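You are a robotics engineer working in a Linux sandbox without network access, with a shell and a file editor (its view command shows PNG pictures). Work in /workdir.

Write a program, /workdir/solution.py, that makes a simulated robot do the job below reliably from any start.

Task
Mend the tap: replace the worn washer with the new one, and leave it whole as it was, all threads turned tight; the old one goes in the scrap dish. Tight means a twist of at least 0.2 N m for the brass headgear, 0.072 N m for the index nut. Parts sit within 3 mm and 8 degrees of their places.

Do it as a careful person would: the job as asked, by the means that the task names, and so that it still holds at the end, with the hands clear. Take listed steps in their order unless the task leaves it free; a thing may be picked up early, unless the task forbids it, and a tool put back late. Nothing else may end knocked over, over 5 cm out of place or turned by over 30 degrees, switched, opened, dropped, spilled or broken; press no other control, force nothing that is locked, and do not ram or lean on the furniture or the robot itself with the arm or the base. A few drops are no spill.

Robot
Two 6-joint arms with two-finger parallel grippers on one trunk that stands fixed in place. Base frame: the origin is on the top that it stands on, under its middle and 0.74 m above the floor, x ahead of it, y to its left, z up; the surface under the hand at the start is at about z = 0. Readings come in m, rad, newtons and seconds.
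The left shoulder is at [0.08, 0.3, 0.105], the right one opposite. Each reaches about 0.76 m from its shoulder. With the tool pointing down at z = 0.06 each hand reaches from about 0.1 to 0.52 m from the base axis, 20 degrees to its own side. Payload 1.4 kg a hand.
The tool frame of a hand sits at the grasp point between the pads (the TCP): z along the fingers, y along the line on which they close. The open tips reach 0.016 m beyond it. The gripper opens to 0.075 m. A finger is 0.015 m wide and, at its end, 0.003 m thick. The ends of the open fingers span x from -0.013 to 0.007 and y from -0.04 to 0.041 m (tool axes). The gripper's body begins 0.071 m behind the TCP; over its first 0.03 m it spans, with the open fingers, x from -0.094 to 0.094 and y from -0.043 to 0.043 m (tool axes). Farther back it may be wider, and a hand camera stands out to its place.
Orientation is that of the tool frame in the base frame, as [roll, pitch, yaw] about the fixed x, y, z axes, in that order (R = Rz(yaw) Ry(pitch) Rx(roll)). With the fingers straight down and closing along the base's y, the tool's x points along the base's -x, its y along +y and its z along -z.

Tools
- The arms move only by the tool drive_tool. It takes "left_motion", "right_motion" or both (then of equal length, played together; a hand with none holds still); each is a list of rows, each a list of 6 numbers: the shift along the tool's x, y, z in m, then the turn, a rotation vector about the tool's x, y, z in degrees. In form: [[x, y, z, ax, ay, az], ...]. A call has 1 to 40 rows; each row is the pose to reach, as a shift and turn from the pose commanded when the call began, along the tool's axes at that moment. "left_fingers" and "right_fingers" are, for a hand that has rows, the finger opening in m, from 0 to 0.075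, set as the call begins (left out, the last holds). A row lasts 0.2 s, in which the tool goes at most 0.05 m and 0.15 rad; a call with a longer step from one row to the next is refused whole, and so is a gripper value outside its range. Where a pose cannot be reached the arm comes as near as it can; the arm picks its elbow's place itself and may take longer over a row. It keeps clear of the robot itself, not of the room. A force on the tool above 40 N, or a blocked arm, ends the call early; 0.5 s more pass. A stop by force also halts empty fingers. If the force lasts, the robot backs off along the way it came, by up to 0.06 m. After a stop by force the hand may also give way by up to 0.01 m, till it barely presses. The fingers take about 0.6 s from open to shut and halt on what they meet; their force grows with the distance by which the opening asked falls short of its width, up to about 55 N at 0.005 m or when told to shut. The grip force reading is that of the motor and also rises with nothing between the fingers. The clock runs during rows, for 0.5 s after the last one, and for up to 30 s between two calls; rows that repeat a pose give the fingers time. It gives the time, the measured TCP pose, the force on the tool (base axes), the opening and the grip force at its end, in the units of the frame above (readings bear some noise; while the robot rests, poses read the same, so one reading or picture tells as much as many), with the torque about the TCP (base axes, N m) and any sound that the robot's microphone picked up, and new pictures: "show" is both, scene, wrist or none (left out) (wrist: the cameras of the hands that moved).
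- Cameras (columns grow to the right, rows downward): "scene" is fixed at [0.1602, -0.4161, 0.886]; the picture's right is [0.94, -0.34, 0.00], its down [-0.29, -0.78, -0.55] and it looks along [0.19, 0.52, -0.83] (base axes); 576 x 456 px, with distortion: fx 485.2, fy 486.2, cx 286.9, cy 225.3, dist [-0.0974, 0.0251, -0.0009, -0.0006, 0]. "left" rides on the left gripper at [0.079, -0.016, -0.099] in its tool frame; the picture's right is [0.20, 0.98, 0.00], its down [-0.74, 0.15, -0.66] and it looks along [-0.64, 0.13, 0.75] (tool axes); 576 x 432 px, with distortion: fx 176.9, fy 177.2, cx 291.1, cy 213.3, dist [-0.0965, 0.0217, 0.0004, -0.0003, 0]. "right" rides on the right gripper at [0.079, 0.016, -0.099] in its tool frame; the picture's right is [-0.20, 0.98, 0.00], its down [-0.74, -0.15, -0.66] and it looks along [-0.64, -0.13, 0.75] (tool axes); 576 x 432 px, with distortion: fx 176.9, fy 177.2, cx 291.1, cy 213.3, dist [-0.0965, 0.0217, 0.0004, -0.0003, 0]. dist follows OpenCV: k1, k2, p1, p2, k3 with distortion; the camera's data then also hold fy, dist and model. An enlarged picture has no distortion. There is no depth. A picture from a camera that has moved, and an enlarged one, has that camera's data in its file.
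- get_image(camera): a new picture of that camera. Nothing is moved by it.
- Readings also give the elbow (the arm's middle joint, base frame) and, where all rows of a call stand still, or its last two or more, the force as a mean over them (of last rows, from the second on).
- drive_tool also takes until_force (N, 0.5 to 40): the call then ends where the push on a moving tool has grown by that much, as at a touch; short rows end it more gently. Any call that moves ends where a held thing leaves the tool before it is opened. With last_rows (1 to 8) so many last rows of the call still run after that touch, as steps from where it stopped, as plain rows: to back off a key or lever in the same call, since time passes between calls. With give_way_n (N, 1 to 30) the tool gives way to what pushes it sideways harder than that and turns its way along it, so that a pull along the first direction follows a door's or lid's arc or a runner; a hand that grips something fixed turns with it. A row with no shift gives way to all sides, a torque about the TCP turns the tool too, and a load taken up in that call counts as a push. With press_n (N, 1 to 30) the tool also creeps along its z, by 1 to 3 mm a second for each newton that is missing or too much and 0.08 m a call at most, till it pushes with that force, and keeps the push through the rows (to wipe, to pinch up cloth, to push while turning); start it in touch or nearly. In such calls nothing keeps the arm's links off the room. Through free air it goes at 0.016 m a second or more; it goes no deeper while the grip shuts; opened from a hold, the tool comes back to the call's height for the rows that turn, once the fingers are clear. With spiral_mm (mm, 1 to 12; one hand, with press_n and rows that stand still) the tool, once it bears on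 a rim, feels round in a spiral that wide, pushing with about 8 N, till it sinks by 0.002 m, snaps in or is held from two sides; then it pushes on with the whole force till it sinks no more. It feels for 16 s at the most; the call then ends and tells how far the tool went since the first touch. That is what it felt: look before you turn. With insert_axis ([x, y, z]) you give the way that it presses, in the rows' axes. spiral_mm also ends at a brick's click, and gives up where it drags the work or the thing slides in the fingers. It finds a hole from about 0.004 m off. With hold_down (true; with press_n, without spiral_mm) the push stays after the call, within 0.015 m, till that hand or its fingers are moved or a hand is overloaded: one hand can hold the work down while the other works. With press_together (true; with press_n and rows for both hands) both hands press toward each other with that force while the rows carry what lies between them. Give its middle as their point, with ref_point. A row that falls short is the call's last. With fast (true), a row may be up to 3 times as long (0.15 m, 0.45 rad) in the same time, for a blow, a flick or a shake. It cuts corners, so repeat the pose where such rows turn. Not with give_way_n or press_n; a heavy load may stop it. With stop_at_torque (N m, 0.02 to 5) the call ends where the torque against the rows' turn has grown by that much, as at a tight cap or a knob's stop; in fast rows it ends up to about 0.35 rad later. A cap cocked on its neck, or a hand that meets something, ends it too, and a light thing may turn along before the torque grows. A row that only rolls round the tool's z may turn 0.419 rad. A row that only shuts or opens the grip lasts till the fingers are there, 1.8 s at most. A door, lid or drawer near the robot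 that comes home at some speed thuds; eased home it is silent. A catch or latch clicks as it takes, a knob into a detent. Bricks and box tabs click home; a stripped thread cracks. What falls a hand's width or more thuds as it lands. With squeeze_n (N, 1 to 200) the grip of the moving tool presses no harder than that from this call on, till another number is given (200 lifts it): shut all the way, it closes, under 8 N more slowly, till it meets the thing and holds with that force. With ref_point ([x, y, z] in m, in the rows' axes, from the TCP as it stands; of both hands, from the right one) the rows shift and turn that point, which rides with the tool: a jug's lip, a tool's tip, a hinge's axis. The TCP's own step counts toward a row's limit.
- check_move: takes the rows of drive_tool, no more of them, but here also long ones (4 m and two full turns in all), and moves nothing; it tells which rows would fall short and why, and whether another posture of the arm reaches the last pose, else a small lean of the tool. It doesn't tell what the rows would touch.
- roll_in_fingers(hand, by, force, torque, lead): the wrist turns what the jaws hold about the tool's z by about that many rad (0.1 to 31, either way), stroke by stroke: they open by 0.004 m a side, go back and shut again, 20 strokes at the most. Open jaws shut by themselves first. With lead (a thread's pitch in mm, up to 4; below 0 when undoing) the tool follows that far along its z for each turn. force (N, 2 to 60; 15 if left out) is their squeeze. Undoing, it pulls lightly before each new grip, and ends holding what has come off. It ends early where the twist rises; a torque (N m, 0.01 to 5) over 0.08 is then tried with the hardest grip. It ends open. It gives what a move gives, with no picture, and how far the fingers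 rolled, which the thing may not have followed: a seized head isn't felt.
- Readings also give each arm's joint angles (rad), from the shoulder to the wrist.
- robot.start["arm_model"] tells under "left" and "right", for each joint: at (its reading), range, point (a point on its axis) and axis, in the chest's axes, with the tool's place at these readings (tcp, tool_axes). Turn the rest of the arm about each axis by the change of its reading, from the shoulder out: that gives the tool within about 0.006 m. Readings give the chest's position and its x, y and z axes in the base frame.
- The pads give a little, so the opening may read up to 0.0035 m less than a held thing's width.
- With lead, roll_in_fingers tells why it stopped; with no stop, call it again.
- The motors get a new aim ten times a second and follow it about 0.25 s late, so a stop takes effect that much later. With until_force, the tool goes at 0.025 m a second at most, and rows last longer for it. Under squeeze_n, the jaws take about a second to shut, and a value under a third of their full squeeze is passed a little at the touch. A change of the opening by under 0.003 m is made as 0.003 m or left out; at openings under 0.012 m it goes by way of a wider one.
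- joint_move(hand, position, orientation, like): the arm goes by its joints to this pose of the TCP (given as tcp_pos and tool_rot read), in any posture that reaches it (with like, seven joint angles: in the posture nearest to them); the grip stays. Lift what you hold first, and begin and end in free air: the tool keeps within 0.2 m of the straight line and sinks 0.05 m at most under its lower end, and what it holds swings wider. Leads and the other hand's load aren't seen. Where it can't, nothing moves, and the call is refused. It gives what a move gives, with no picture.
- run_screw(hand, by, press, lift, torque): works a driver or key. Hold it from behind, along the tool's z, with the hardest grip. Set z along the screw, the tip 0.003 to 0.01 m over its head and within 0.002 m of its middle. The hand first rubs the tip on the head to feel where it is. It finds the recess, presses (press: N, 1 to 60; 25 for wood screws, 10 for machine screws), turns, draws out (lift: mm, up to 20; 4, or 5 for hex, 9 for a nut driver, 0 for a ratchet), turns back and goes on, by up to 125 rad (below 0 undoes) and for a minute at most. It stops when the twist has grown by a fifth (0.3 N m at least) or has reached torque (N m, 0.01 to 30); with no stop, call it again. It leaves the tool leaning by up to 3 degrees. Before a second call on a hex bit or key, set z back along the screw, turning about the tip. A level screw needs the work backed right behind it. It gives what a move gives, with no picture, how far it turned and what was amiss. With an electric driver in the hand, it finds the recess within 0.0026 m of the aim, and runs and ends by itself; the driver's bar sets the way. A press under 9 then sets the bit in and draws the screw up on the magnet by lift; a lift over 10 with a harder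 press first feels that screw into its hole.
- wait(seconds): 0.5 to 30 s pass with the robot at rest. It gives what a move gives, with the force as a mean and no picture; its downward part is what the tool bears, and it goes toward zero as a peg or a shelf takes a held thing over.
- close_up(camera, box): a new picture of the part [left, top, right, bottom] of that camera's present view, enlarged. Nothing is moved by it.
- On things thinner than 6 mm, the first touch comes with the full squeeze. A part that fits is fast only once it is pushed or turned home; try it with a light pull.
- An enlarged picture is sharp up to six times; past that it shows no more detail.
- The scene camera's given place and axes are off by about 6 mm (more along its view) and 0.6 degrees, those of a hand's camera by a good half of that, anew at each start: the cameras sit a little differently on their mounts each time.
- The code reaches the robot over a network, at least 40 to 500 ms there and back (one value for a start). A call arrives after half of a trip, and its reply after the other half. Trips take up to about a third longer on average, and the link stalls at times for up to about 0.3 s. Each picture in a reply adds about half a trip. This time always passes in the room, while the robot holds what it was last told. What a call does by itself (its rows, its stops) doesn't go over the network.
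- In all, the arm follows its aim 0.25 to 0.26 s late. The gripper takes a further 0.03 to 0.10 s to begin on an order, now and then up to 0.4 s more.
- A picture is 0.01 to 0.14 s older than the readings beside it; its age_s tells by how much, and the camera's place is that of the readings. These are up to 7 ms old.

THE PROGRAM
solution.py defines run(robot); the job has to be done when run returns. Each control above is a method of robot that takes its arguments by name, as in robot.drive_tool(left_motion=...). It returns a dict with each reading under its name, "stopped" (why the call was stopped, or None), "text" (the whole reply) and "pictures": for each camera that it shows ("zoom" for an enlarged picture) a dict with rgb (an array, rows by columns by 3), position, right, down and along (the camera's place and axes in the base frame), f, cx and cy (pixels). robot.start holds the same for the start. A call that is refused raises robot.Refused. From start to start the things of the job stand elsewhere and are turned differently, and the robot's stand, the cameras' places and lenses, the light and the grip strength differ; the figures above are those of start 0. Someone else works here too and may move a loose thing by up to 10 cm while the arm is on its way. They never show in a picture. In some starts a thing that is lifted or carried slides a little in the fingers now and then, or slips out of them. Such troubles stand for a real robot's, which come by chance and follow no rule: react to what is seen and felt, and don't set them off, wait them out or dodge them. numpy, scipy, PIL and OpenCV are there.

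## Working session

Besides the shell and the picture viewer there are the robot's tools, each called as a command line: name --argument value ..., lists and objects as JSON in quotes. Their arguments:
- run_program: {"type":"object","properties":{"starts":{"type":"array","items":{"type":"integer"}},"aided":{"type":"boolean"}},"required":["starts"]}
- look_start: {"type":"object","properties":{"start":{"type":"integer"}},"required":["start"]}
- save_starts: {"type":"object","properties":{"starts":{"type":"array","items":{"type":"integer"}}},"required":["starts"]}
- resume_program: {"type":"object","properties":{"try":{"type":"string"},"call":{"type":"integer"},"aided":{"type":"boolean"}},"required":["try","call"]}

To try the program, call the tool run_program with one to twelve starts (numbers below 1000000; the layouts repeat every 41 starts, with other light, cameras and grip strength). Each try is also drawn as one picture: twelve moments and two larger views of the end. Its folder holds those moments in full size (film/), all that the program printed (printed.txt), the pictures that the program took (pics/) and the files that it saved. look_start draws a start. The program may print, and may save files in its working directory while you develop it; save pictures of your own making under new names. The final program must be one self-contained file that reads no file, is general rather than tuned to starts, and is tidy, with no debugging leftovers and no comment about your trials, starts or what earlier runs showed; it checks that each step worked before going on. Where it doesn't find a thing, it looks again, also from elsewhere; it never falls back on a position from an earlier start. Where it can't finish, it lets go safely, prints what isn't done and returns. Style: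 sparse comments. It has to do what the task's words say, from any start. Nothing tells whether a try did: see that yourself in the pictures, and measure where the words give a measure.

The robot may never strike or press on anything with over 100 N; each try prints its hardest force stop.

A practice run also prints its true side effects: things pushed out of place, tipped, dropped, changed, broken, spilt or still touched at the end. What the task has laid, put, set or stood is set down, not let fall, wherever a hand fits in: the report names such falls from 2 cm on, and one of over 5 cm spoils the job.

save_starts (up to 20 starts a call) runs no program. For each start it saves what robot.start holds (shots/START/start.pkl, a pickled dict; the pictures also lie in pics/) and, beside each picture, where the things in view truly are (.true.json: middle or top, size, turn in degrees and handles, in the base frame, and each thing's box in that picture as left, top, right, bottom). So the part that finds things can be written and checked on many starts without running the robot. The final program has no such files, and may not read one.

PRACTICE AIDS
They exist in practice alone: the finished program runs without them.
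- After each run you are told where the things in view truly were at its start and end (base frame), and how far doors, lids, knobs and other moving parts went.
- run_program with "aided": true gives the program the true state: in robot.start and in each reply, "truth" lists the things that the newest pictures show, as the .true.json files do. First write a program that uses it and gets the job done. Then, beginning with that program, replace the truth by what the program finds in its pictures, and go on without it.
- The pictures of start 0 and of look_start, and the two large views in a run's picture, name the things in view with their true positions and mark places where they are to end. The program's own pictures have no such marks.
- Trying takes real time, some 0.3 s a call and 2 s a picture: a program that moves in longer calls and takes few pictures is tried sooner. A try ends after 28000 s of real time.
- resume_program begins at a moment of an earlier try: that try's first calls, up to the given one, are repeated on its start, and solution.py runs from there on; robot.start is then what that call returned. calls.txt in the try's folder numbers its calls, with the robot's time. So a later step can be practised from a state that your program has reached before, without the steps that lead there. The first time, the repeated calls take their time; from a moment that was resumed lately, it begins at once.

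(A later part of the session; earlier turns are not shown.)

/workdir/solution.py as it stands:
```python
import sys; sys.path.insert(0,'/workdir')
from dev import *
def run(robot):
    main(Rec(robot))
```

```bash
cd /workdir; cat t7.py; python t7.py 041 ; python t7.py 039; python t7.py 034; for s in 20 26; do tail -22 runs/041_start$s/dev.txt | cut -c1-170; done
```

```text
import re,glob,sys,numpy as np
for d in sorted(sum((glob.glob(f'runs/{p}_*') for p in sys.argv[1:]),[])):
    L=open(d+'/dev.txt').read().split('\n')
    k=[i for i,l in enumerate(L) if '== seat_top' in l]; e=[i for i,l in enumerate(L) if '== screw_in' in l]
    if not e: continue
    free=[float(l.split('Tz ')[1]) for l in L[k[-1]:e[-1]] if ' turn ' in l]
    gf=[float(l.split()[-1]) for l in L[e[-1]:] if ' grip True' in l]
    out=[]
    for l in L[e[-1]:]:
        if ' turn ' in l: out.append('T'+l.split('Tz ')[1])
        elif ' top (' in l: out.append('/'.join(re.findall(r' y(-?\d+) ',l)))
        elif ' pull ' in l: out.append('P'+l.split()[3])
    print(d[5:],f'free {np.median(free):.2f} grip {np.median(gf):.0f}',' '.join(out[-11:]))
041_start20 free 0.08 grip 50 T0.05 65/66/68 T0.09 -3/-2/-1 T0.22 -57/-57/-68 T0.29 -60/-60/-87 T0.43 P29 -63/-89/-116
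041_start22 free 0.09 grip 58 T0.08 63/64/66 T0.07 -5/-4/-2 T0.22 -58/-58/-70 T0.44 -61/-62/-92 T0.41 P29 -65/-91/-120
041_start26 free 0.07 grip 53 T0.10 59/61/63 T0.10 -9/-8/-5 T0.28 -60/-60/-64 T0.16 -62/-62/-75 T0.42 P26 -65/-88/-100
039_start83 free 0.06 grip 59 T0.08 61/63/64 T0.10 -8/-7/-5 T0.35 -60/-59/-72 T0.31 -61/-61/-83 T0.45 P29 -64/-90/-109
039_start85 free 0.08 grip 56 T0.09 61/61/63 T0.09 -8/-7/-6 T0.19 -59/-58/-69 T0.30 -62/-63/-92 T0.40 P27 -65/-90/-119
039_start94 free 0.06 grip 58 T0.06 63/64/66 T0.08 -6/-5/-3 T0.27 -60/-60/-66 T0.49 -64/-64/-87 T0.43 P24 -66/-88/-110
039_start95 free 0.10 grip 55 T0.11 63/64/66 T0.10 -6/-5/-3 T0.23 -60/-59/-70 T0.35 -63/-63/-95 T0.47 P27 -66/-91/-123
034_start44 free 0.07 grip 56 T0.10 59/60/62 T0.05 -9/-8/-7 T0.26 -59/-59/-73 T0.29 -63/-63/-96 T0.47 P26 -65/-90/-122
034_start47 free 0.09 grip 56 T0.07 62/63/65 T0.09 -6/-5/-4 T0.36 -61/-61/-71 T0.38 -64/-64/-84 T0.44 P27 -66/-91/-110
034_start48 free 0.09 grip 55 T0.11 65/66/67 T0.11 -3/-3/-1 T0.23 -58/-57/-69 T0.41 -62/-63/-98 T0.53 P27 -65/-90/-125
034_start49 free 0.09 grip 52 T0.11 66/67/69 T0.09 -2/-1/1 T0.30 -58/-58/-64 T0.30 -60/-60/-77 T0.47 P27 -63/-88/-103
034_start50 free 0.09 grip 56 T0.08 62/63/65 T0.10 -6/-5/-4 T0.25 -59/-58/-72 T0.37 -63/-63/-99 T0.48 P27 -65/-91/-125
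034_start51 free 0.07 grip 60 T0.09 59/60/62 T0.08 -9/-8/-6 T0.30 -59/-59/-65 T0.48 -64/-64/-87 T0.44 P26 -65/-89/-110
034_start52 free 0.06 grip 55 T0.08 60/61/63 T0.07 -8/-8/-6 T0.31 -59/-59/-64 T0.48 -62/-63/-83 T0.45 P26 -65/-90/-108
034_start53 free 0.08 grip 58 T0.11 48/49/49 T0.08 -21/-20/-20 T0.48 -62/-61/-85 T0.48 -63/-63/-87 T0.44 P24 -65/-87/-110
034_start54 free 0.10 grip 55 T0.37 -58/-58/-74 T0.28 P32 -60/-91/-105 -60/-91/-105 T0.26 -60/-91/-105 T0.41 P26 -62/-115/-127
034_start55 free 0.08 grip 57 T0.09 59/60/62 T0.08 -10/-9/-7 T0.20 -60/-60/-65 T0.46 -64/-64/-84 T0.49 P26 -66/-90/-108
034_start56 free 0.09 grip 58 T0.10 54/55/57 T0.12 -14/-13/-11 T0.15 -62/-61/-70 T0.40 -65/-65/-85 T0.47 P24 -67/-90/-108
034_start57 free 0.08 grip 54 T0.08 59/60/61 T0.08 -9/-8/-8 T0.33 -61/-61/-72 T0.41 -63/-64/-85 T0.49 P27 -65/-91/-111
256 turn p [  0.4  -0.  135.4] yaw -54 tilt 15.2 side -0.0 gap 18.8 Tz 0.05
259 top (array([ 0.1,  0.5, 59. ]), 66) [24. 15.] headgear [  0   0 101] y65 t0 | handle [  0   0 122] y66 t0 | nut [  0   0 139] y68 t0
260 grip True p [ -0.9  -0.2 136.4] yaw 14 tilt 15.0 side -0.3 gap 19.0 Tz -0.01 50.2
261 turn p [ -0.4   1.1 135.6] yaw -54 tilt 14.9 side -0.3 gap 19.0 Tz 0.09
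264 top (array([-0.4, -0.2, 59. ]), 87) [25. 18.] headgear [  0   0 100] y-3 t0 | handle [  0   0 121] y-2 t0 | nut [  0   0 139] y-1 t0
265 grip True p [  0.6   0.2 136. ] yaw 14 tilt 15.1 side -0.0 gap 19.0 Tz 0.01 49.7
266 turn p [  0.7  -0.3 135.3] yaw -53 tilt 15.3 side -0.3 gap 19.0 Tz 0.22
269 top (array([-0.3, -0.5, 59. ]), 32) [23. 18.] headgear [  0   0 100] y-57 t0 | handle [  0   0 121] y-57 t0 | nut [  0   0 139] y-68 t0
270 grip True p [  0.    0.  136.1] yaw 14 tilt 14.9 side -0.1 gap 18.8 Tz -0.04 49.9
271 turn p [  1.3  -1.2 135.8] yaw -53 tilt 15.3 side -0.2 gap 18.6 Tz 0.29
274 top (array([-0.6, -0.4, 59. ]), 29) [25. 16.] headgear [  0   0 100] y-60 t0 | handle [  0   0 121] y-60 t0 | nut [  0   0 139] y-87 t0
274 == run_home 0.49741883681838395 t 0
277 look p [ -1.2   0.1 140. ] yaw 28 tilt 17.6 side -3.4 gap 72.2 Tz 0.00
279 reach [  0.   0. 121.] p [  0.6   0.  120.9] yaw 29 tilt 14.9 side -0.2 gap 72.2 Tz -0.02
280 grip True p [  0.4   0.  120.9] yaw 29 tilt 14.9 side -0.2 gap 55.8 Tz -0.01 50.3
281 turn p [  1.1   0.4 121.1] yaw 0 tilt 15.0 side -0.4 gap 55.8 Tz 0.43
285 look p [  1.6   0.7 149.5] yaw -20 tilt 15.1 side 0.3 gap 71.8 Tz 0.03
285 pull 29 29 0.43 headgear [  0   0 100] y-63 t0 | handle [  0   0 121] y-89 t0 | nut [  0   0 139] y-116 t0
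286 top (array([-0.3, -0.2, 59. ]), 0) [21. 13.] headgear [  0   0 100] y-63 t0 | handle [  0   0 121] y-89 t0 | nut [  0   0 139] y-116 t0
286 == tighten None t 0
290 == stand_back None t 646
290 END headgear [  0   0 100] y-63 t0 | handle [  0   0 121] y-89 t0 | nut [  0   0 139] y-116 t0 | new [-1  0 65] y-166 t0 | worn [ -1 175  33] y-53 t0 | seal [ 0  0 69
275 turn p [  0.7   1.  135.3] yaw -66 tilt 15.2 side 0.1 gap 18.9 Tz 0.10
278 top (array([ 1. ,  0.3, 59. ]), 63) [24. 14.] headgear [  0   0 101] y59 t0 | handle [  0   0 121] y61 t0 | nut [  0   0 139] y63 t0
279 grip True p [  0.9   0.2 135.6] yaw 2 tilt 15.3 side 0.1 gap 18.9 Tz 0.00 52.8
280 turn p [  1.3  -0.1 134.8] yaw -66 tilt 15.3 side 0.2 gap 18.9 Tz 0.10
283 top (array([ 0.6,  0.2, 59. ]), 82) [24. 17.] headgear [  0   0 100] y-9 t0 | handle [  0   0 121] y-8 t0 | nut [  0   0 139] y-5 t0
284 grip True p [ -0.3  -0.2 136.9] yaw 2 tilt 15.1 side -0.2 gap 18.6 Tz -0.01 53.7
285 turn p [  1.    0.4 135.9] yaw -65 tilt 15.3 side -0.1 gap 18.4 Tz 0.28
288 top (array([ 0.6,  0.7, 59. ]), 30) [24. 16.] headgear [  0   0 100] y-60 t0 | handle [  0   0 121] y-60 t0 | nut [  0   0 139] y-64 t0
289 grip True p [  0.8   0.5 136.3] yaw 2 tilt 15.3 side 0.0 gap 18.6 Tz 0.01 53.0
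290 turn p [  1.8  -1.1 135.7] yaw -66 tilt 15.4 side -0.1 gap 18.6 Tz 0.16
293 top (array([ 0. ,  0.1, 59. ]), 26) [24. 15.] headgear [  0   0 100] y-62 t0 | handle [  0   0 121] y-62 t0 | nut [  0   0 139] y-75 t0
293 == run_home 0.44505895925855404 t 0
296 look p [ -1.1  -0.4 139.8] yaw 25 tilt 16.9 side -2.7 gap 72.0 Tz -0.02
298 reach [  0.   0. 121.] p [  0.5   0.3 121.4] yaw 26 tilt 15.3 side -0.1 gap 72.0 Tz 0.00
299 grip True p [  0.7  -0.1 121.3] yaw 26 tilt 15.3 side -0.2 gap 55.9 Tz 0.00 52.8
300 turn p [  1.9   0.3 121.8] yaw -0 tilt 15.2 side -0.5 gap 55.9 Tz 0.42
304 look p [  1.5   1.2 150.4] yaw -32 tilt 15.1 side -0.1 gap 71.8 Tz 0.00
304 pull 26 26 0.42 headgear [  0   0 100] y-65 t0 | handle [  0   0 121] y-88 t0 | nut [  0   0 139] y-100 t0
305 top (array([ 0.7,  1.1, 59. ]), 2) [22. 18.] headgear [  0   0 100] y-65 t0 | handle [  0   0 121] y-88 t0 | nut [  0   0 139] y-100 t0
305 == tighten None t 0
309 == stand_back None t 592
309 END headgear [  0   0 100] y-65 t0 | handle [  0   0 121] y-88 t0 | nut [  0   0 139] y-100 t0 | new [ 0  0 65] y96 t0 | worn [ -1 173  33] y-62 t0 | seal [ 0  0 69] 
```

```bash
cd /workdir && grep -v " look " runs/034_start54/dev.txt | tail -22 | cut -c1-175; echo; grep -v " look " runs/035_start54/dev.txt | tail -32 | cut -c1-175; diff <(sed -n '/def pull/,/def open_tap/p' tap_v4.py) <(sed -n '/def pull/,/def open_tap/p' tap.py)
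```

```text
270 turn p [  0.5  -2.3 135.9] yaw -54 tilt 15.3 side -0.3 gap 18.9 Tz 0.37
273 top (array([ 0.2, -0.5, 59. ]), 32) [23. 16.] headgear [  0   0 100] y-58 t0 | handle [  0   0 121] y-58 t0 | nut [  0   0 139] y-74 t0
273 == run_home 0.5497787143782138 t 0
280 reach [  0.   0. 121.] p [  0.2   0.6 120.7] yaw 32 tilt 14.8 side 0.6 gap 71.7 Tz 0.00
281 grip True p [  0.4   0.7 120.5] yaw 32 tilt 14.8 side 0.5 gap 55.8 Tz -0.01 54.8
282 turn p [ -0.1   0.3 120.5] yaw -1 tilt 15.2 side -0.1 gap 55.8 Tz 0.28
286 pull 32 32 0.28 headgear [  0   0 100] y-60 t0 | handle [  0   0 121] y-91 t0 | nut [  0   0 139] y-105 t0
287 top (array([-1.9, -0.1, 59. ]), 88) [24. 15.] headgear [  0   0 100] y-60 t0 | handle [  0   0 121] y-91 t0 | nut [  0   0 139] y-105 t0
293 reach [  0.    0.  135.8] p [ -0.1  -0.3 135.6] yaw 13 tilt 14.6 side 0.3 gap 31.8 Tz 0.02
294 top (array([ 0. ,  1.1, 59. ]), 88) [24. 17.] headgear [  0   0 100] y-60 t0 | handle [  0   0 121] y-91 t0 | nut [  0   0 139] y-105 t0
295 grip True p [ -0.4   1.5 135.6] yaw 13 tilt 14.5 side 0.6 gap 18.9 Tz -0.01 55.0
296 turn p [  0.1  -0.4 135.3] yaw -54 tilt 15.0 side -0.2 gap 18.9 Tz 0.26
299 top (array([-0.1,  0.8, 59. ]), 88) [24. 16.] headgear [  0   0 100] y-60 t0 | handle [  0   0 121] y-91 t0 | nut [  0   0 139] y-105 t0
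299 == run_home 1.5446163880149817 t 0
305 reach [  0.   0. 121.] p [  0.5  -0.3 120.4] yaw -1 tilt 14.8 side 0.5 gap 72.4 Tz -0.02
306 grip True p [  0.3   0.  120.4] yaw -1 tilt 14.8 side 0.5 gap 55.9 Tz -0.01 54.8
307 turn p [ -1.9  -0.1 120.6] yaw -28 tilt 14.5 side -0.5 gap 55.8 Tz 0.41
311 pull 88 26 0.41 headgear [  0   0 100] y-62 t0 | handle [  0  -1 121] y-115 t0 | nut [  0   0 139] y-127 t0
312 top (array([-2.2, -0.3, 59. ]), 64) [21. 16.] headgear [  0   0 100] y-62 t0 | handle [  0  -1 121] y-115 t0 | nut [  0   0 139] y-127 t0
312 == tighten None t 0
316 == stand_back None t 625
316 END headgear [  0   0 100] y-62 t0 | handle [  0  -1 121] y-115 t0 | nut [  0   0 139] y-127 t0 | new [-1  0 65] y-89 t0 | worn [ -2 175  33] y-57 t0 | seal [ 0  0 69] y-9

297 grip True p [ -0.   -0.6 120.4] yaw -88 tilt 14.2 side -2.6 gap 55.9 Tz -0.03 55.6
298 turn p [  2.3  -0.8 119.3] yaw -40 tilt 15.6 side 0.3 gap 55.8 Tz -0.09
302 pull 2 -46 -0.09 headgear [  0   0 100] y-16 t0 | handle [  0   0 121] y-44 t0 | nut [  0   0 139] y-58 t0
307 reach [  0.    0.  135.8] p [  0.3   0.4 136.3] yaw 13 tilt 14.6 side 0.1 gap 31.8 Tz 0.03
308 top (array([ 1. ,  2.3, 59. ]), 46) [26. 15.] headgear [  0   0 100] y-16 t0 | handle [  0   0 121] y-44 t0 | nut [  0   0 139] y-58 t0
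309 grip True p [ -0.1   1.9 136.4] yaw 13 tilt 14.6 side 0.3 gap 18.5 Tz 0.01 55.2
310 turn p [  0.7  -0.8 135.9] yaw -54 tilt 15.2 side -0.4 gap 18.7 Tz 0.27
313 top (array([ 0.6,  1. , 59. ]), 4) [24. 16.] headgear [  0   0 100] y-58 t0 | handle [  0   0 121] y-87 t0 | nut [  0   0 139] y-101 t0
315 grip True p [ -0.1   1.8 135.6] yaw 14 tilt 14.7 side 0.4 gap 18.7 Tz 0.03 55.1
316 turn p [  0.3  -0.3 135.6] yaw -54 tilt 15.3 side -0.2 gap 18.7 Tz 0.27
319 top (array([ 0.6,  1.2, 59. ]), 2) [24. 16.] headgear [  0   0 100] y-59 t0 | handle [  0   0 121] y-88 t0 | nut [  0   0 139] y-102 t0
319 == run_home 0.026179938779914945 t 0
324 reach [  0.   0. 121.] p [  0.2   0.2 121.3] yaw 2 tilt 15.1 side 0.3 gap 71.7 Tz 0.01
325 grip True p [  0.1   1.4 121.4] yaw 2 tilt 15.1 side 0.6 gap 55.8 Tz 0.04 55.4
326   ## stopped in row 10 (left hand): the held thing left the tool; the commanded pose is now the measured one
327 turn p [ -2.4  -7.5 121.3] yaw -46 tilt 16.1 side -2.2 gap 38.9 Tz 0.03
331 pull 2 46 None headgear [  0   0 100] y-60 t0 | handle [  0   0 121] y-112 t0 | nut [  0   0 139] y-125 t0
332 top (array([-2. , -0.2, 59. ]), 68) [21. 16.] headgear [  0   0 100] y-60 t0 | handle [  0   0 121] y-112 t0 | nut [  0   0 139] y-125 t0
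337 reach [  0.   0. 121.] p [ -0.1   0.7 120.8] yaw -23 tilt 14.9 side 0.1 gap 71.9 Tz 0.01
338 grip True p [ -0.3   0.5 120.8] yaw -23 tilt 14.9 side -0.2 gap 55.8 Tz 0.01 54.8
339   ## stopped in row 9 (left hand): the held thing left the tool; the commanded pose is now the measured one
340 turn p [ -2.8  -8.  121.6] yaw -49 tilt 16.1 side -2.5 gap 38.4 Tz 0.05
344 pull -22 22 None headgear [  0   0 100] y-56 t0 | handle [  0   0 121] y-115 t0 | nut [  0   0 139] y-127 t0
345 top (array([-1.6,  0.1, 59. ]), 64) [20. 16.] headgear [  0   0 100] y-56 t0 | handle [  0   0 121] y-115 t0 | nut [  0   0 139] y-127 t0
350 reach [  0.   0. 121.] p [  0.5   0.6 120.5] yaw -25 tilt 15.5 side 0.1 gap 72.4 Tz 0.00
351 grip True p [ -0.3  -1.1 120.4] yaw -25 tilt 15.5 side -0.5 gap 55.8 Tz 0.01 54.8
352 turn p [ -1.5  -0.8 120.9] yaw -45 tilt 14.9 side -1.2 gap 55.4 Tz 0.41
356 pull -26 19 0.41 headgear [  0   0 100] y-62 t0 | handle [  0   0 121] y-129 t0 | nut [  0   0 139] y-139 t0
357 top (array([-3. , -0.2, 59. ]), 51) [20. 15.] headgear [  0   0 100] y-62 t0 | handle [  0   0 121] y-129 t0 | nut [  0   0 139] y-139 t0
357 == tighten None t 0
361 == stand_back None t 707
361 END headgear [  0   0 100] y-62 t0 | handle [  0   0 121] y-129 t0 | nut [  0   0 139] y-139 t0 | new [ 0  0 65] y-89 t0 | worn [ -2 175  33] y-57 t0 | seal(old) [ 0  0 69
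```

```bash
cd /workdir; ls; wc -l base.py tap.py; cat build.py
```

```text
__pycache__
ba.py
ba2.py
base.py
base_v1.py
base_v2.py
base_v3.py
base_v4.py
base_v5.py
base_v6.py
build.py
collect.py
core.py
dev.py
dev1.py
dev2.py
dev3.py
dev4.py
dev5.py
dev6.py
dev7.py
devkit.py
harness.py
job.py
kin.py
last.sh
mk.sh
mont.py
moved.py
old
pics
pics_of.py
rp.py
runs
scen.txt
shots
solution.py
solution_v3.py
solution_v6.py
start0
t1.py
t10.py
t11.py
t12.py
t13.py
t14.py
t15.py
t16.py
t17.py
t18.py
t19.py
t2.py
t20.py
t21.py
t22.py
t23.py
t24.py
t25.py
t26.py
t3.py
t4.py
t5.py
t6.py
t7.py
t8.py
t9.py
t_col.py
t_find.py
t_h.py
tab.py
tap.py
tap_v1.py
tap_v2.py
tap_v3.py
tap_v4.py
tap_v5.py
tap_v6.py
views
vis.py
vv.py
  481 base.py
  949 tap.py
 1430 total
"""Joins base.py and tap.py into the one file solution.py, without the lines that serve the logging."""
import re
b, t = open('/workdir/base.py').read(), open('/workdir/tap.py').read()
t = t.replace('from base import *\n\n', '')
s = b + '\n' + t
s = re.sub(r'^ +self\.(scores|best) = .*\n', '', s, flags=re.M)
s = re.sub(r'^ *SCORES.*\n', '', s, flags=re.M)
s = re.sub(r'\n+(?=(def|class) )', '\n\n\n', s)
open('/workdir/solution.py', 'w').write(s)
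```

```bash
cd /workdir; cat base.py
```

```text
from collections import namedtuple
from itertools import product

import cv2
import numpy as np
from scipy.ndimage import gaussian_filter1d
from scipy.spatial.transform import Rotation

X, Y, Z = np.eye(3)
DOWN = np.diag([-1.0, 1.0, -1.0])
JOINTS = [0, 1, 3, 4, 5, 6]
TIP = np.array([0.0, 0.0, 0.016])
TILT = np.radians(15)
LEAST_BEND = 0.58  # of the elbow: near full stretch the hand strays from its readings
STIFFNESS = np.array([80, 90, 80, 15, 15, 10])
GREEN = np.float32([115, 142, 115])
BOARD = dict(x=-0.03, half=(0.133, 0.248), top=0.009)
PLATE = dict(half=(0.06, 0.075), top=0.023, round=0.0015)

class Trouble(Exception):
    pass

class Lost(Trouble):
    pass

def wrap(a, period=2 * np.pi):
    return (a + period / 2) % period - period / 2

def unit(v):
    return v / np.linalg.norm(v, axis=-1, keepdims=True)

def rot(v):
    return cv2.Rodrigues(np.asarray(v, float).reshape(3, 1))[0]

def rotvec(R):
    w = np.array([R[2, 1] - R[1, 2], R[0, 2] - R[2, 0], R[1, 0] - R[0, 1]]) / 2
    s, c = np.linalg.norm(w), (np.trace(R) - 1) / 2
    if s < 1e-6:
        return w if c > 0 else cv2.Rodrigues(R)[0].ravel()
    return w / s * np.arctan2(s, c)

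def square(M):
    U, _, V = np.linalg.svd(np.array(M, float))
    return U @ V

def attitude(yaw, lean, cant=0.0):
    return rot(Z * yaw) @ rot(X * cant) @ rot(-Y * lean) @ DOWN

class View:
    def __init__(self, pic):
        self.rgb = np.asarray(pic['rgb'])
        self.c = np.array(pic['position'], float)
        self.R = square(np.array([pic['right'], pic['down'], pic['along']]).T)
        self.f = np.array([pic['f'], pic.get('fy', pic['f'])])
        self.pp = np.array([pic['cx'], pic['cy']])
        self.dist = pic.get('dist')
        self.h, self.w = self.rgb.shape[:2]

    def at(self, c, R):
        v = object.__new__(View)
        v.__dict__.update(self.__dict__, c=c, R=R)
        return v

    def px(self, P):
        d = (P - self.c) @ self.R
        xy = d[..., :2] / np.maximum(d[..., 2:], 1e-3)
        if self.dist is not None:
            k1, k2, p1, p2, _ = self.dist
            x, y = xy[..., 0], xy[..., 1]
            r = x * x + y * y
            g = 1 + k1 * r + k2 * r * r
            xy = np.stack([x * g + 2 * p1 * x * y + p2 * (r + 2 * x * x),
                           y * g + p1 * (r + 2 * y * y) + 2 * p2 * x * y], -1)
        return xy * self.f + self.pp

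    def ray(self, uv):
        xy = (np.array(uv, float) - self.pp) / self.f
        if self.dist is not None:
            xy = cv2.undistortPoints(xy.reshape(-1, 1, 2), np.eye(3), np.array(self.dist, float)).reshape(xy.shape)
        return unit(np.concatenate([xy, np.ones(xy.shape[:-1] + (1,))], -1) @ self.R.T)

    def on_level(self, uv, z):
        r = self.ray(uv)
        return self.c + r * ((z - self.c[2]) / r[..., 2:])

    def inside(self, uv, margin=3):
        return (uv > margin).all(-1) & (uv < [self.w - 1 - margin, self.h - 1 - margin]).all(-1)

def sample(F, uv):
    uv = np.asarray(uv, np.float32)
    shape = uv.shape[:-1] + F.shape[2:]
    if not uv.size:
        return np.zeros(shape, np.float32)
    uv = uv.reshape(-1, *uv.shape[-2:])
    return cv2.remap(F, uv[..., 0].copy(), uv[..., 1].copy(), cv2.INTER_LINEAR, borderMode=cv2.BORDER_REPLICATE).reshape(shape)

def scan(F, uv, n, reach, sigma=1.0):
    s = np.arange(-reach - 3, reach + 3.01, 0.5)
    profile = sample(F, uv[:, None] + s[None, :, None] * n[:, None])
    g = gaussian_filter1d(profile, sigma * 2, axis=1, order=1, mode='nearest') * 2
    if g.ndim == 3:
        g = np.linalg.norm(g, axis=2)
    k, i = g[:, 6:-6].argmax(1) + 6, np.arange(len(uv))
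    a, b, c = g[i, k - 1], g[i, k], g[i, k + 1]
    return s[k] + 0.25 * np.clip((a - c) / np.minimum(a - 2 * b + c, -1e-9), -2, 2), b * ((b >= a) & (b >= c))

def board_colour(view, placed=True):
    """The green of the board, taken from where it should show or, if its place is not known, from everywhere."""
    I = cv2.GaussianBlur(view.rgb.astype(np.float32), (0, 0), 1) + 4
    if placed:
        x, y = (np.arange(-half, half, 0.006) for half in BOARD['half'])
        uv = view.px((x[:, None, None] + BOARD['x']) * X + y[None, :, None] * Y + Z * BOARD['top'])
        I = sample(I, uv)[view.inside(uv)]
    r, g, b = np.log(I).reshape(-1, 3).T
    green = (np.abs(2 * g - r - b - 0.44) < (0.22 if placed else 0.17)) & (np.abs(b - r) < 0.28) & (g > np.log(40))
    return np.median(I.reshape(-1, 3)[green], 0) if green.sum() > 50 else GREEN

def balanced(view, blur=0.8):
    return (cv2.GaussianBlur(view.rgb.astype(np.float32), (0, 0), blur) + 4) / view.board

def tints(I):
    L = np.log(I)
    return L[..., 0] - L[..., 1], L[..., 2] - L[..., 1]

def greenness(I):
    a, b = tints(I)
    return np.exp(-(a * a + b * b) / (2 * 0.15 ** 2))

def is_red(I):
    a, b = tints(I)
    return (a > 0.9) & (b > -0.3)

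def is_blue(I):
    a, b = tints(I)
    return (b - a > 0.5) & (b > 0.4)

def is_brass(I):
    a, b = tints(I)
    return (b < -0.45) & (a > 0.2)

def is_dull(I):
    a, b = tints(I)
    return (np.abs(a - 0.38) < 0.23) & (np.abs(b + 0.07) < 0.19) & (I[..., 1] < 0.85)

def blobs(mask, least):
    n, labels, stats, _ = cv2.connectedComponentsWithStats(mask.astype(np.uint8))
    return [labels == k for k in np.argsort(-stats[:, 4]) if k and stats[k, 4] >= least]

def find_bench(view):
    """Where the green board with the plate on it shows best, and how well."""
    return max((match_bench(view, colour) for colour in (board_colour(view, False), GREEN)), key=lambda found: found[1])

def match_bench(view, colour):
    view.board = colour
    step = 0.004
    x, y = np.arange(-0.1, 0.85, step), np.arange(-0.8, 0.8, step)
    uv = view.px(x[:, None, None] * X + y[None, :, None] * Y + Z * 0.012)
    green = np.float32(sample(greenness(balanced(view)), uv) * view.inside(uv))
    u, w = np.meshgrid(np.arange(-50, 51) * step, np.arange(-72, 73) * step, indexing='ij')
    beyond = np.maximum(np.abs(u - BOARD['x']) - BOARD['half'][0], np.abs(w) - BOARD['half'][1])
    pattern = np.where(beyond < 0, 1, -1.0 * (beyond < 0.035))
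    pattern[(np.abs(u) < PLATE['half'][0]) & (np.abs(w) < PLATE['half'][1])] = -3
    score = cv2.filter2D(green, -1, np.float32(pattern), borderType=cv2.BORDER_CONSTANT) / (pattern > 0).sum()
    i, j = np.unravel_index(score.argmax(), score.shape)
    return np.array([x[i], y[j], 0]), score[i, j]

def bench_edges(c):
    P, N, T, kind = [], [], [], []
    for axis, sign in [(0, 1), (0, -1), (1, 1), (1, -1)]:
        n, t = np.eye(3)[axis] * sign, np.eye(3)[1 - axis]
        half, rho = PLATE['half'], PLATE['round']
        beyond = c @ n - half[axis]
        e = n * (half[axis] - rho) + Z * (BOARD['top'] + rho if beyond > 0 else PLATE['top'] - rho)
        m = unit(np.cross(t, e - c))
        m *= np.sign(m @ n)
        P.append(e + m * rho + np.linspace(-1, 1, 40)[:, None] * (half[1 - axis] - 0.004) * t)
        N += [m] * 40
        kind += [2 if beyond > 0 else 0] * 40
        half = BOARD['half']
        e = X * BOARD['x'] + Z * BOARD['top'] + n * half[axis]
        P.append(e + np.linspace(-1, 1, 100)[:, None] * (half[1 - axis] - 0.006) * t)
        N += [-n] * 100
        kind += [1] * 100
        T += [t] * 140
    return np.concatenate(P), np.array(N), np.array(T), np.array(kind)

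def edge_normals(v, P, N, T):
    uv = v.px(P)
    t = unit(v.px(P + T * 1e-4) - uv + 1e-12)
    n = np.stack([t[:, 1], -t[:, 0]], 1)
    n *= np.sign(((v.px(P + N * 1e-4) - uv) * n).sum(1))[:, None]
    return uv, n, v.inside(uv) & (unit(P - v.c) @ v.R[:, 2] > 0.3)

def fit_bench(v, first=None):
    """The camera's pose at which the edges of plate and board fit; `first` is the reading, if that is far off."""
    rough, first = first is not None, first or v
    v.board = board_colour(v)
    I = balanced(v)
    F = [I[..., 1] - 0.66 * I[..., 2], I[..., 1] - 0.82 * I[..., 0]]
    for reach in [10] * rough + [10, 6, 4] + [3] * rough + [2, 2]:
        P, N, T, kind = bench_edges(v.c)
        uv, n, ok = edge_normals(v, P, N, T)
        ok &= kind < 2
        P, kind, uv, n = P[ok], kind[ok], uv[ok], n[ok]
        offset, strength = np.zeros((2, len(P)))
        for k in set(kind):
            offset[kind == k], strength[kind == k] = scan(F[k], uv[kind == k], n[kind == k], reach)
        e = uv + n * offset[:, None]
        out, ins = np.log(sample(I, e + n * 4)), np.log(sample(I, e - n * 4))
        good = (strength > 0.015) & (np.abs(out[:, 1] - out[:, 0]) < 0.15) & (np.abs(out[:, 1] - out[:, 2]) < 0.17)
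        good &= np.where(kind == 0, ins[:, 2] - ins[:, 1], ins[:, 0] - ins[:, 1]) > 0.15
        P, n, e = P[good], n[good], e[good]
        for _ in range(3):
            def residual(x):
                return ((v.at(v.c + x[:3], rot(x[3:]) @ v.R).px(P) - e) * n).sum(1)
            r = residual(np.zeros(6))
            J = np.array([(residual(d * 1e-5) - r) / 1e-5 for d in np.eye(6)]).T
            w = 1 / (1 + (r / (reach * 0.25)) ** 2)
            prior = np.repeat([1e3, 30] if rough else [3e4, 700], 3)
            moved = np.r_[v.c - first.c, rotvec(v.R @ first.R.T)]
            H = J.T @ (J * w[:, None]) + np.diag(prior)
            x = -np.linalg.solve(H, J.T @ (w * r) + prior * moved)
            v = v.at(v.c + x[:3], rot(x[3:]) @ v.R)
    v.support = np.bincount(kind[good][np.abs(r) < 0.7], minlength=2)
    v.visible = np.bincount(kind, minlength=2)
    return v

def seek_bench(v):
    """Like fit_bench, for a camera that may be turned by up to about 15 degrees from its reading."""
    v.board = board_colour(v)
    green = cv2.GaussianBlur(np.float32(greenness(balanced(v))), (0, 0), 2.5)
    P, N, T, _ = (a[::4] for a in bench_edges(v.c))
    d = unit(P - v.c)
    n = unit(np.cross(T, d))
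    n *= np.sign((n * N).sum(1))[:, None] * 0.025
    turns = np.radians(list(product(range(-15, 16), range(-15, 16), range(-12, 13, 3))))
    Q = v.R @ Rotation.from_rotvec(turns).as_matrix() @ v.R.T
    outer, inner = (v.px(v.c + (d + side * n) @ Q) for side in (1, -1))
    shown = v.inside(outer, 0) & v.inside(inner, 0) & (d @ v.R[:, 2] > 0.3)
    score, fits = ((sample(green, outer) - sample(green, inner)) * shown).sum(1), []
    for _ in range(4):
        k = score.argmax()
        fits.append(fit_bench(v.at(v.c, Q[k] @ v.R), v))
        score[np.linalg.norm(turns - turns[k], axis=1) < 0.07] = -np.inf
    best = max(fits, key=lambda fit: fit.support.sum())
    return best if best.support.sum() >= 130 and (best.support >= 0.4 * best.visible).all() else None

class Arm:
    def __init__(self, robot, side):
        self.robot, self.side = robot, side
        start = robot.start
        model, chest = start['arm_model'][side], np.array(start['chest position'])
        self.zero, self.limits = np.array(model['at'])[JOINTS], np.array(model['range'])[JOINTS]
        self.limits[2, 0] = LEAST_BEND
        self.points, self.axes = np.array(model['point'])[JOINTS] + chest, unit(np.array(model['axis'])[JOINTS])
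        self.tool = (np.array(model['tcp']) + chest, square(np.array(model['tool_axes']).T))
        self.lag = np.array([[8, 19, 11, 18, 17, 14], [-8, -24, -18, -18, -17, -15]]) * 1e-3
        self.kick = np.abs(self.lag) * 1.5
        self.error = np.zeros(6)
        self.point, self.held, self.board = TIP, None, GREEN
        self.origin, self.shift = np.zeros((2, 3))
        self.take(start)
        self.aim = self.q
        self.lens = View(start['pictures'][side])
        p, R = self.read
        self.mount = (R.T @ (self.lens.c - p), R.T @ self.lens.R)

    def fk(self, q):
        R, t, axes, points = np.eye(3), np.zeros(3), [], []
        for a, p, d in zip(self.axes, self.points, q - self.zero):
            axes.append(R @ a)
            points.append(R @ p + t)
            Q = rot(a * d)
            t, R = t + R @ (p - Q @ p), R @ Q
        p, axes = R @ self.tool[0] + t, np.array(axes)
        return p, R @ self.tool[1], np.vstack([np.cross(axes, p - np.array(points)).T, axes.T])

    def ik(self, p, R, q):
        for _ in range(60):
            p0, R0, J = self.fk(q)
            e = np.r_[p - p0, rotvec(R @ R0.T)]
            if np.abs(e).max() < 1e-6:
                return wrap(q)
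            d = np.linalg.solve(J.T @ J + 1e-7 * np.eye(6), J.T @ e)
            q = q + d * min(1, 0.3 / np.abs(d).max())
        return None

    def take(self, reply):
        get = lambda key: np.array(reply[self.side + '_' + key])
        p, R = get('tcp_pos'), Rotation.from_euler('xyz', get('tool_rot')).as_matrix()
        self.angles = get('joint angles')
        q = self.angles[JOINTS]
        p0, R0, J = self.fk(q)
        w = np.array([1e4] * 3 + [2e3] * 3)
        A = np.vstack([J * w[:, None], np.eye(6) * 2500])
        self.q = q + np.linalg.lstsq(A, np.r_[np.r_[p - p0, rotvec(R @ R0.T)] * w, np.zeros(6)], rcond=None)[0]
        self.read = (p, R)
        self.gap, self.force, self.torque = float(get('finger_gap')), get('contact_force'), get('ft_torque')
        self.reply = reply
        return reply

    def pose(self, q=None):
        p, R, _ = self.fk((self.q if q is None else q) + self.error)
        return p + R @ self.point + self.shift - self.origin, R

    def joints(self, p, R, near=None):
        if near is None:
            near = np.array([self.bearing(p), 0.9, 1.3, 1.1, 1.55, 0])
        q = self.ik(p + self.origin - self.shift - R @ self.point, R, near + self.error)
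        if q is None or (np.abs(q - self.error - self.limits.mean(1)) > np.ptp(self.limits, axis=1) / 2 - 0.03).any():
            raise Trouble('a place is out of reach')
        return q - self.error

    def bearing(self, p):
        d = p + self.origin - self.points[0]
        return np.arctan2(d[1], d[0])

    def sync(self):
        """Makes the commanded pose, from which all rows count, a known one."""
        p, R = self.read
        self.aim = self.q
        try:
            self.take(self.robot.joint_move(hand=self.side, position=p.tolist(), like=self.angles.tolist(),
                                            orientation=Rotation.from_matrix(R).as_euler('xyz').tolist()))
        except self.robot.Refused:
            pass

    def send(self, aims, **options):
        steps, last = [], self.aim
        for q in aims:
            q = np.clip(q, self.limits[:, 0] + 0.02, self.limits[:, 1] - 0.02)
            (p0, R0, _), (p, R, _) = self.fk(last), self.fk(q)
            n = int(max(np.linalg.norm(p - p0) / 0.045, np.linalg.norm(rotvec(R0.T @ R)) / 0.14)) + 1
            steps += [last + (q - last) * (k + 1) / n for k in range(n)]
            last = q
        for k in range(0, len(steps), 40):
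            p0, R0, _ = self.fk(self.aim)
            rows = []
            for q in steps[k:k + 40]:
                p, R, _ = self.fk(q)
                rows.append(np.r_[R0.T @ (p - p0), np.degrees(rotvec(R0.T @ R))].tolist())
            reply = self.take(self.robot.drive_tool(**{self.side + '_motion': rows}, **options))
            self.aim = q
            halted = reply['stopped'] or 'out of reach' in reply['text']
            if halted:
                self.sync()
            if self.held and self.gap < 0.003:
                raise Lost(f'the {self.held.name} slipped out of the fingers')
            if halted:
                return False
        return True

    def sag(self, q):
        return self.held.weight * self.fk(q)[2][2] / STIFFNESS if self.held else 0

    def follow(self, path, hold=3, learn=True, relax=True, **options):
        middle = self.lag.mean(0)
        aims, last, lead = [], self.q, middle
        for q in path:
            d = q - last
            lead = np.where(d > 3e-4, self.lag[0], np.where(d < -3e-4, self.lag[1], lead))
            aims.append(q + lead + self.sag(q))
            last = q
        before = self.q
        arrived = self.send(aims + aims[-1:] * hold + [last + middle + self.sag(last)] * relax, **options)
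        if learn and arrived:
            tail = last - ([before] + list(path))[max(0, len(path) - 4)]
            for j in range(6):
                if abs(tail[j]) > 0.012 and abs(last[j] - self.q[j]) < 0.02:
                    self.lag[int(tail[j] < 0), j] += 0.4 * (last[j] - self.q[j])
        return arrived

    def levers(self, q):
        """How the steered point moves with each joint."""
        _, R, J = self.fk(q + self.error)
        return J[:3] + np.cross(J[3:].T, R @ self.point).T

    def line(self, p, R=None, step=0.03):
        """A way on which the steered point goes straight while the wrist turns evenly or, without R, stays stiff."""
        (p0, R0), goal = self.pose(), self.q if R is None else self.joints(p, R)
        turn = max(np.linalg.norm(rotvec(R0.T @ self.pose(goal)[1])), np.abs(goal - self.q)[3:].max())
        n, path = int(max(np.linalg.norm(p - p0) / step, turn / 0.11)) + 1, []
        for share in np.arange(1, n + 1) / n:
            q = self.q + (goal - self.q) * share
            for _ in range(3):
                J = self.levers(q)[:, :4]
                q[:4] += np.linalg.solve(J.T @ J + np.diag([1, 1, 1, 30]) * 1e-3, J.T @ (p0 + (p - p0) * share - self.pose(q)[0]))
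            path.append(q)
        return path

    def move(self, p, R=None, step=0.03, **options):
        return self.follow(self.line(np.array(p, float), R, step), **options)

    def trim(self, p, side=0.0005, height=0.0006):
        """Nudges three joints with short pulses, against their friction, till the steered point is at p.

        Gives up where something is in the way, which shows as the other joints yield. Tells if it came near."""
        use, others, first = [0, 1, 3], [2, 4, 5], self.q
        for _ in range(10):
            e = p - self.pose()[0]
            if np.hypot(*e[:2]) < side and abs(e[2]) < height or np.abs(self.q - first)[others].max() > 0.015:
                break
            J, want = self.levers(self.q)[:, use], np.zeros(6)
            want[use] = np.linalg.solve(J, e)
            want[use] *= np.abs(want[use]) * np.linalg.norm(J, axis=0) > np.array([side, height, side]) * 0.55
            way, before = (want < 0).astype(int), self.q
            rest = before + self.lag.mean(0) + self.sag(before)
            pulse = np.sign(want) * (self.kick[way, range(6)] + 1.2 * np.abs(want))
            self.send([rest + pulse] * 2 + [rest])
            short = (want - (self.q - before)) * np.sign(want)
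            stuck = (want != 0) & (short > 0.7 * np.abs(want))
            self.kick[way, range(6)] += np.where(stuck, 0.1 * self.kick[way, range(6)], np.clip(0.6 * short, -0.004, 0.003))
            self.kick = np.minimum(self.kick, 0.07)
        return np.linalg.norm(p - self.pose()[0]) < 0.006

    def lower(self, z, rows=4, **options):
        q = self.q.copy()
        for _ in range(3):
            q[1] += (z - self.pose(q)[0][2]) / self.levers(q)[2, 1]
        self.follow([self.q + (q - self.q) * (k + 1) / rows for k in range(rows)], **options)

    def above(self, p, R, height):
        q = self.joints(np.array(p, float), R)
        q[1] -= height / np.hypot(*(p + self.origin - self.points[1])[:2])
        return self.pose(q)

    def fingers(self, gap, rows=4, **options):
        self.send([self.aim] * rows, **{self.side + '_fingers': float(gap)}, **options)

    def camera(self, view=None):
        p, R = self.pose()
        view = (view or self.lens).at(p + R @ (self.mount[0] - self.point), R @ self.mount[1])
        view.board = self.board
        return view

    def picture(self, point=None, half=48):
        if point is None:
            return self.camera(View(self.robot.get_image(camera=self.side)['pictures'][self.side]))
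        size = np.array([half, half * 0.75])
        uv = np.clip(self.camera().px(np.array(point, float)), size, [self.lens.w, self.lens.h] - size)
        reply = self.robot.close_up(camera=self.side, box=[int(a) for a in np.r_[uv - size, uv + size]])
        return self.camera(View(reply['pictures']['zoom']))

    def correct(self, view):
        R = view.R @ self.mount[1].T
        tip = view.c - R @ (self.mount[0] - self.point)
        self.shift = np.zeros(3)
        w = np.array([1e3] * 3 + [200] * 3)
        for _ in range(2):
            p0, R0, J = self.fk(self.q + self.error)
            e = np.r_[tip + self.origin - R @ self.point - p0, rotvec(R @ R0.T)]
            A = np.vstack([J * w[:, None], np.eye(6) * 25])
            self.error = self.error + np.linalg.lstsq(A, np.r_[e * w, -self.error * 25], rcond=None)[0]
        self.shift = tip - self.pose()[0]

    def calibrate(self):
        p, R = self.pose()
        mark = p + R[:, 0] * 0.006
        v = self.picture(mark, 76)
        up = unit(np.cross(mark - v.c, R[:, 1]))
        up *= np.sign(up @ R[:, 2])
        across, along = np.arange(-0.018, 0.018, 1e-4), np.arange(0.014, -0.016, -1e-4)
        bright = cv2.GaussianBlur(v.rgb.max(2).astype(np.float32), (0, 0), 0.7)
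        span, ends = self.gap + 0.0034, []
        for sign in (-1, 1):
            P = mark + (sign * span / 2 + across)[None, :, None] * R[:, 1] + along[:, None, None] * up
            I = sample(bright, v.px(P))
            dark = I < (np.percentile(I[-40:], 10) + np.median(I[:40])) / 2
            labels = cv2.connectedComponents(dark.astype(np.uint8))[1]
            if not dark[-1].any():
                return False
            finger = labels == np.bincount(labels[-1][dark[-1]]).argmax()
            top = np.argmax(finger.sum(1) >= 15)
            if not 10 < top < 260 or finger[top + 20].sum() > 65:
                return False
            ends.append(P[top, 0] + R[:, 1] * np.nonzero(finger[top + 5:top + 20])[1].mean() * 1e-4)
        scale = span / np.linalg.norm(ends[1] - ends[0])
        if abs((ends[1] - ends[0]) @ up) > 0.002 or abs(scale - 1) > 0.14:
            return False
        self.mount = (self.mount[0] + R.T @ (mark - (np.mean(ends, 0) - v.c) * scale - v.c), self.mount[1])
        return True
```

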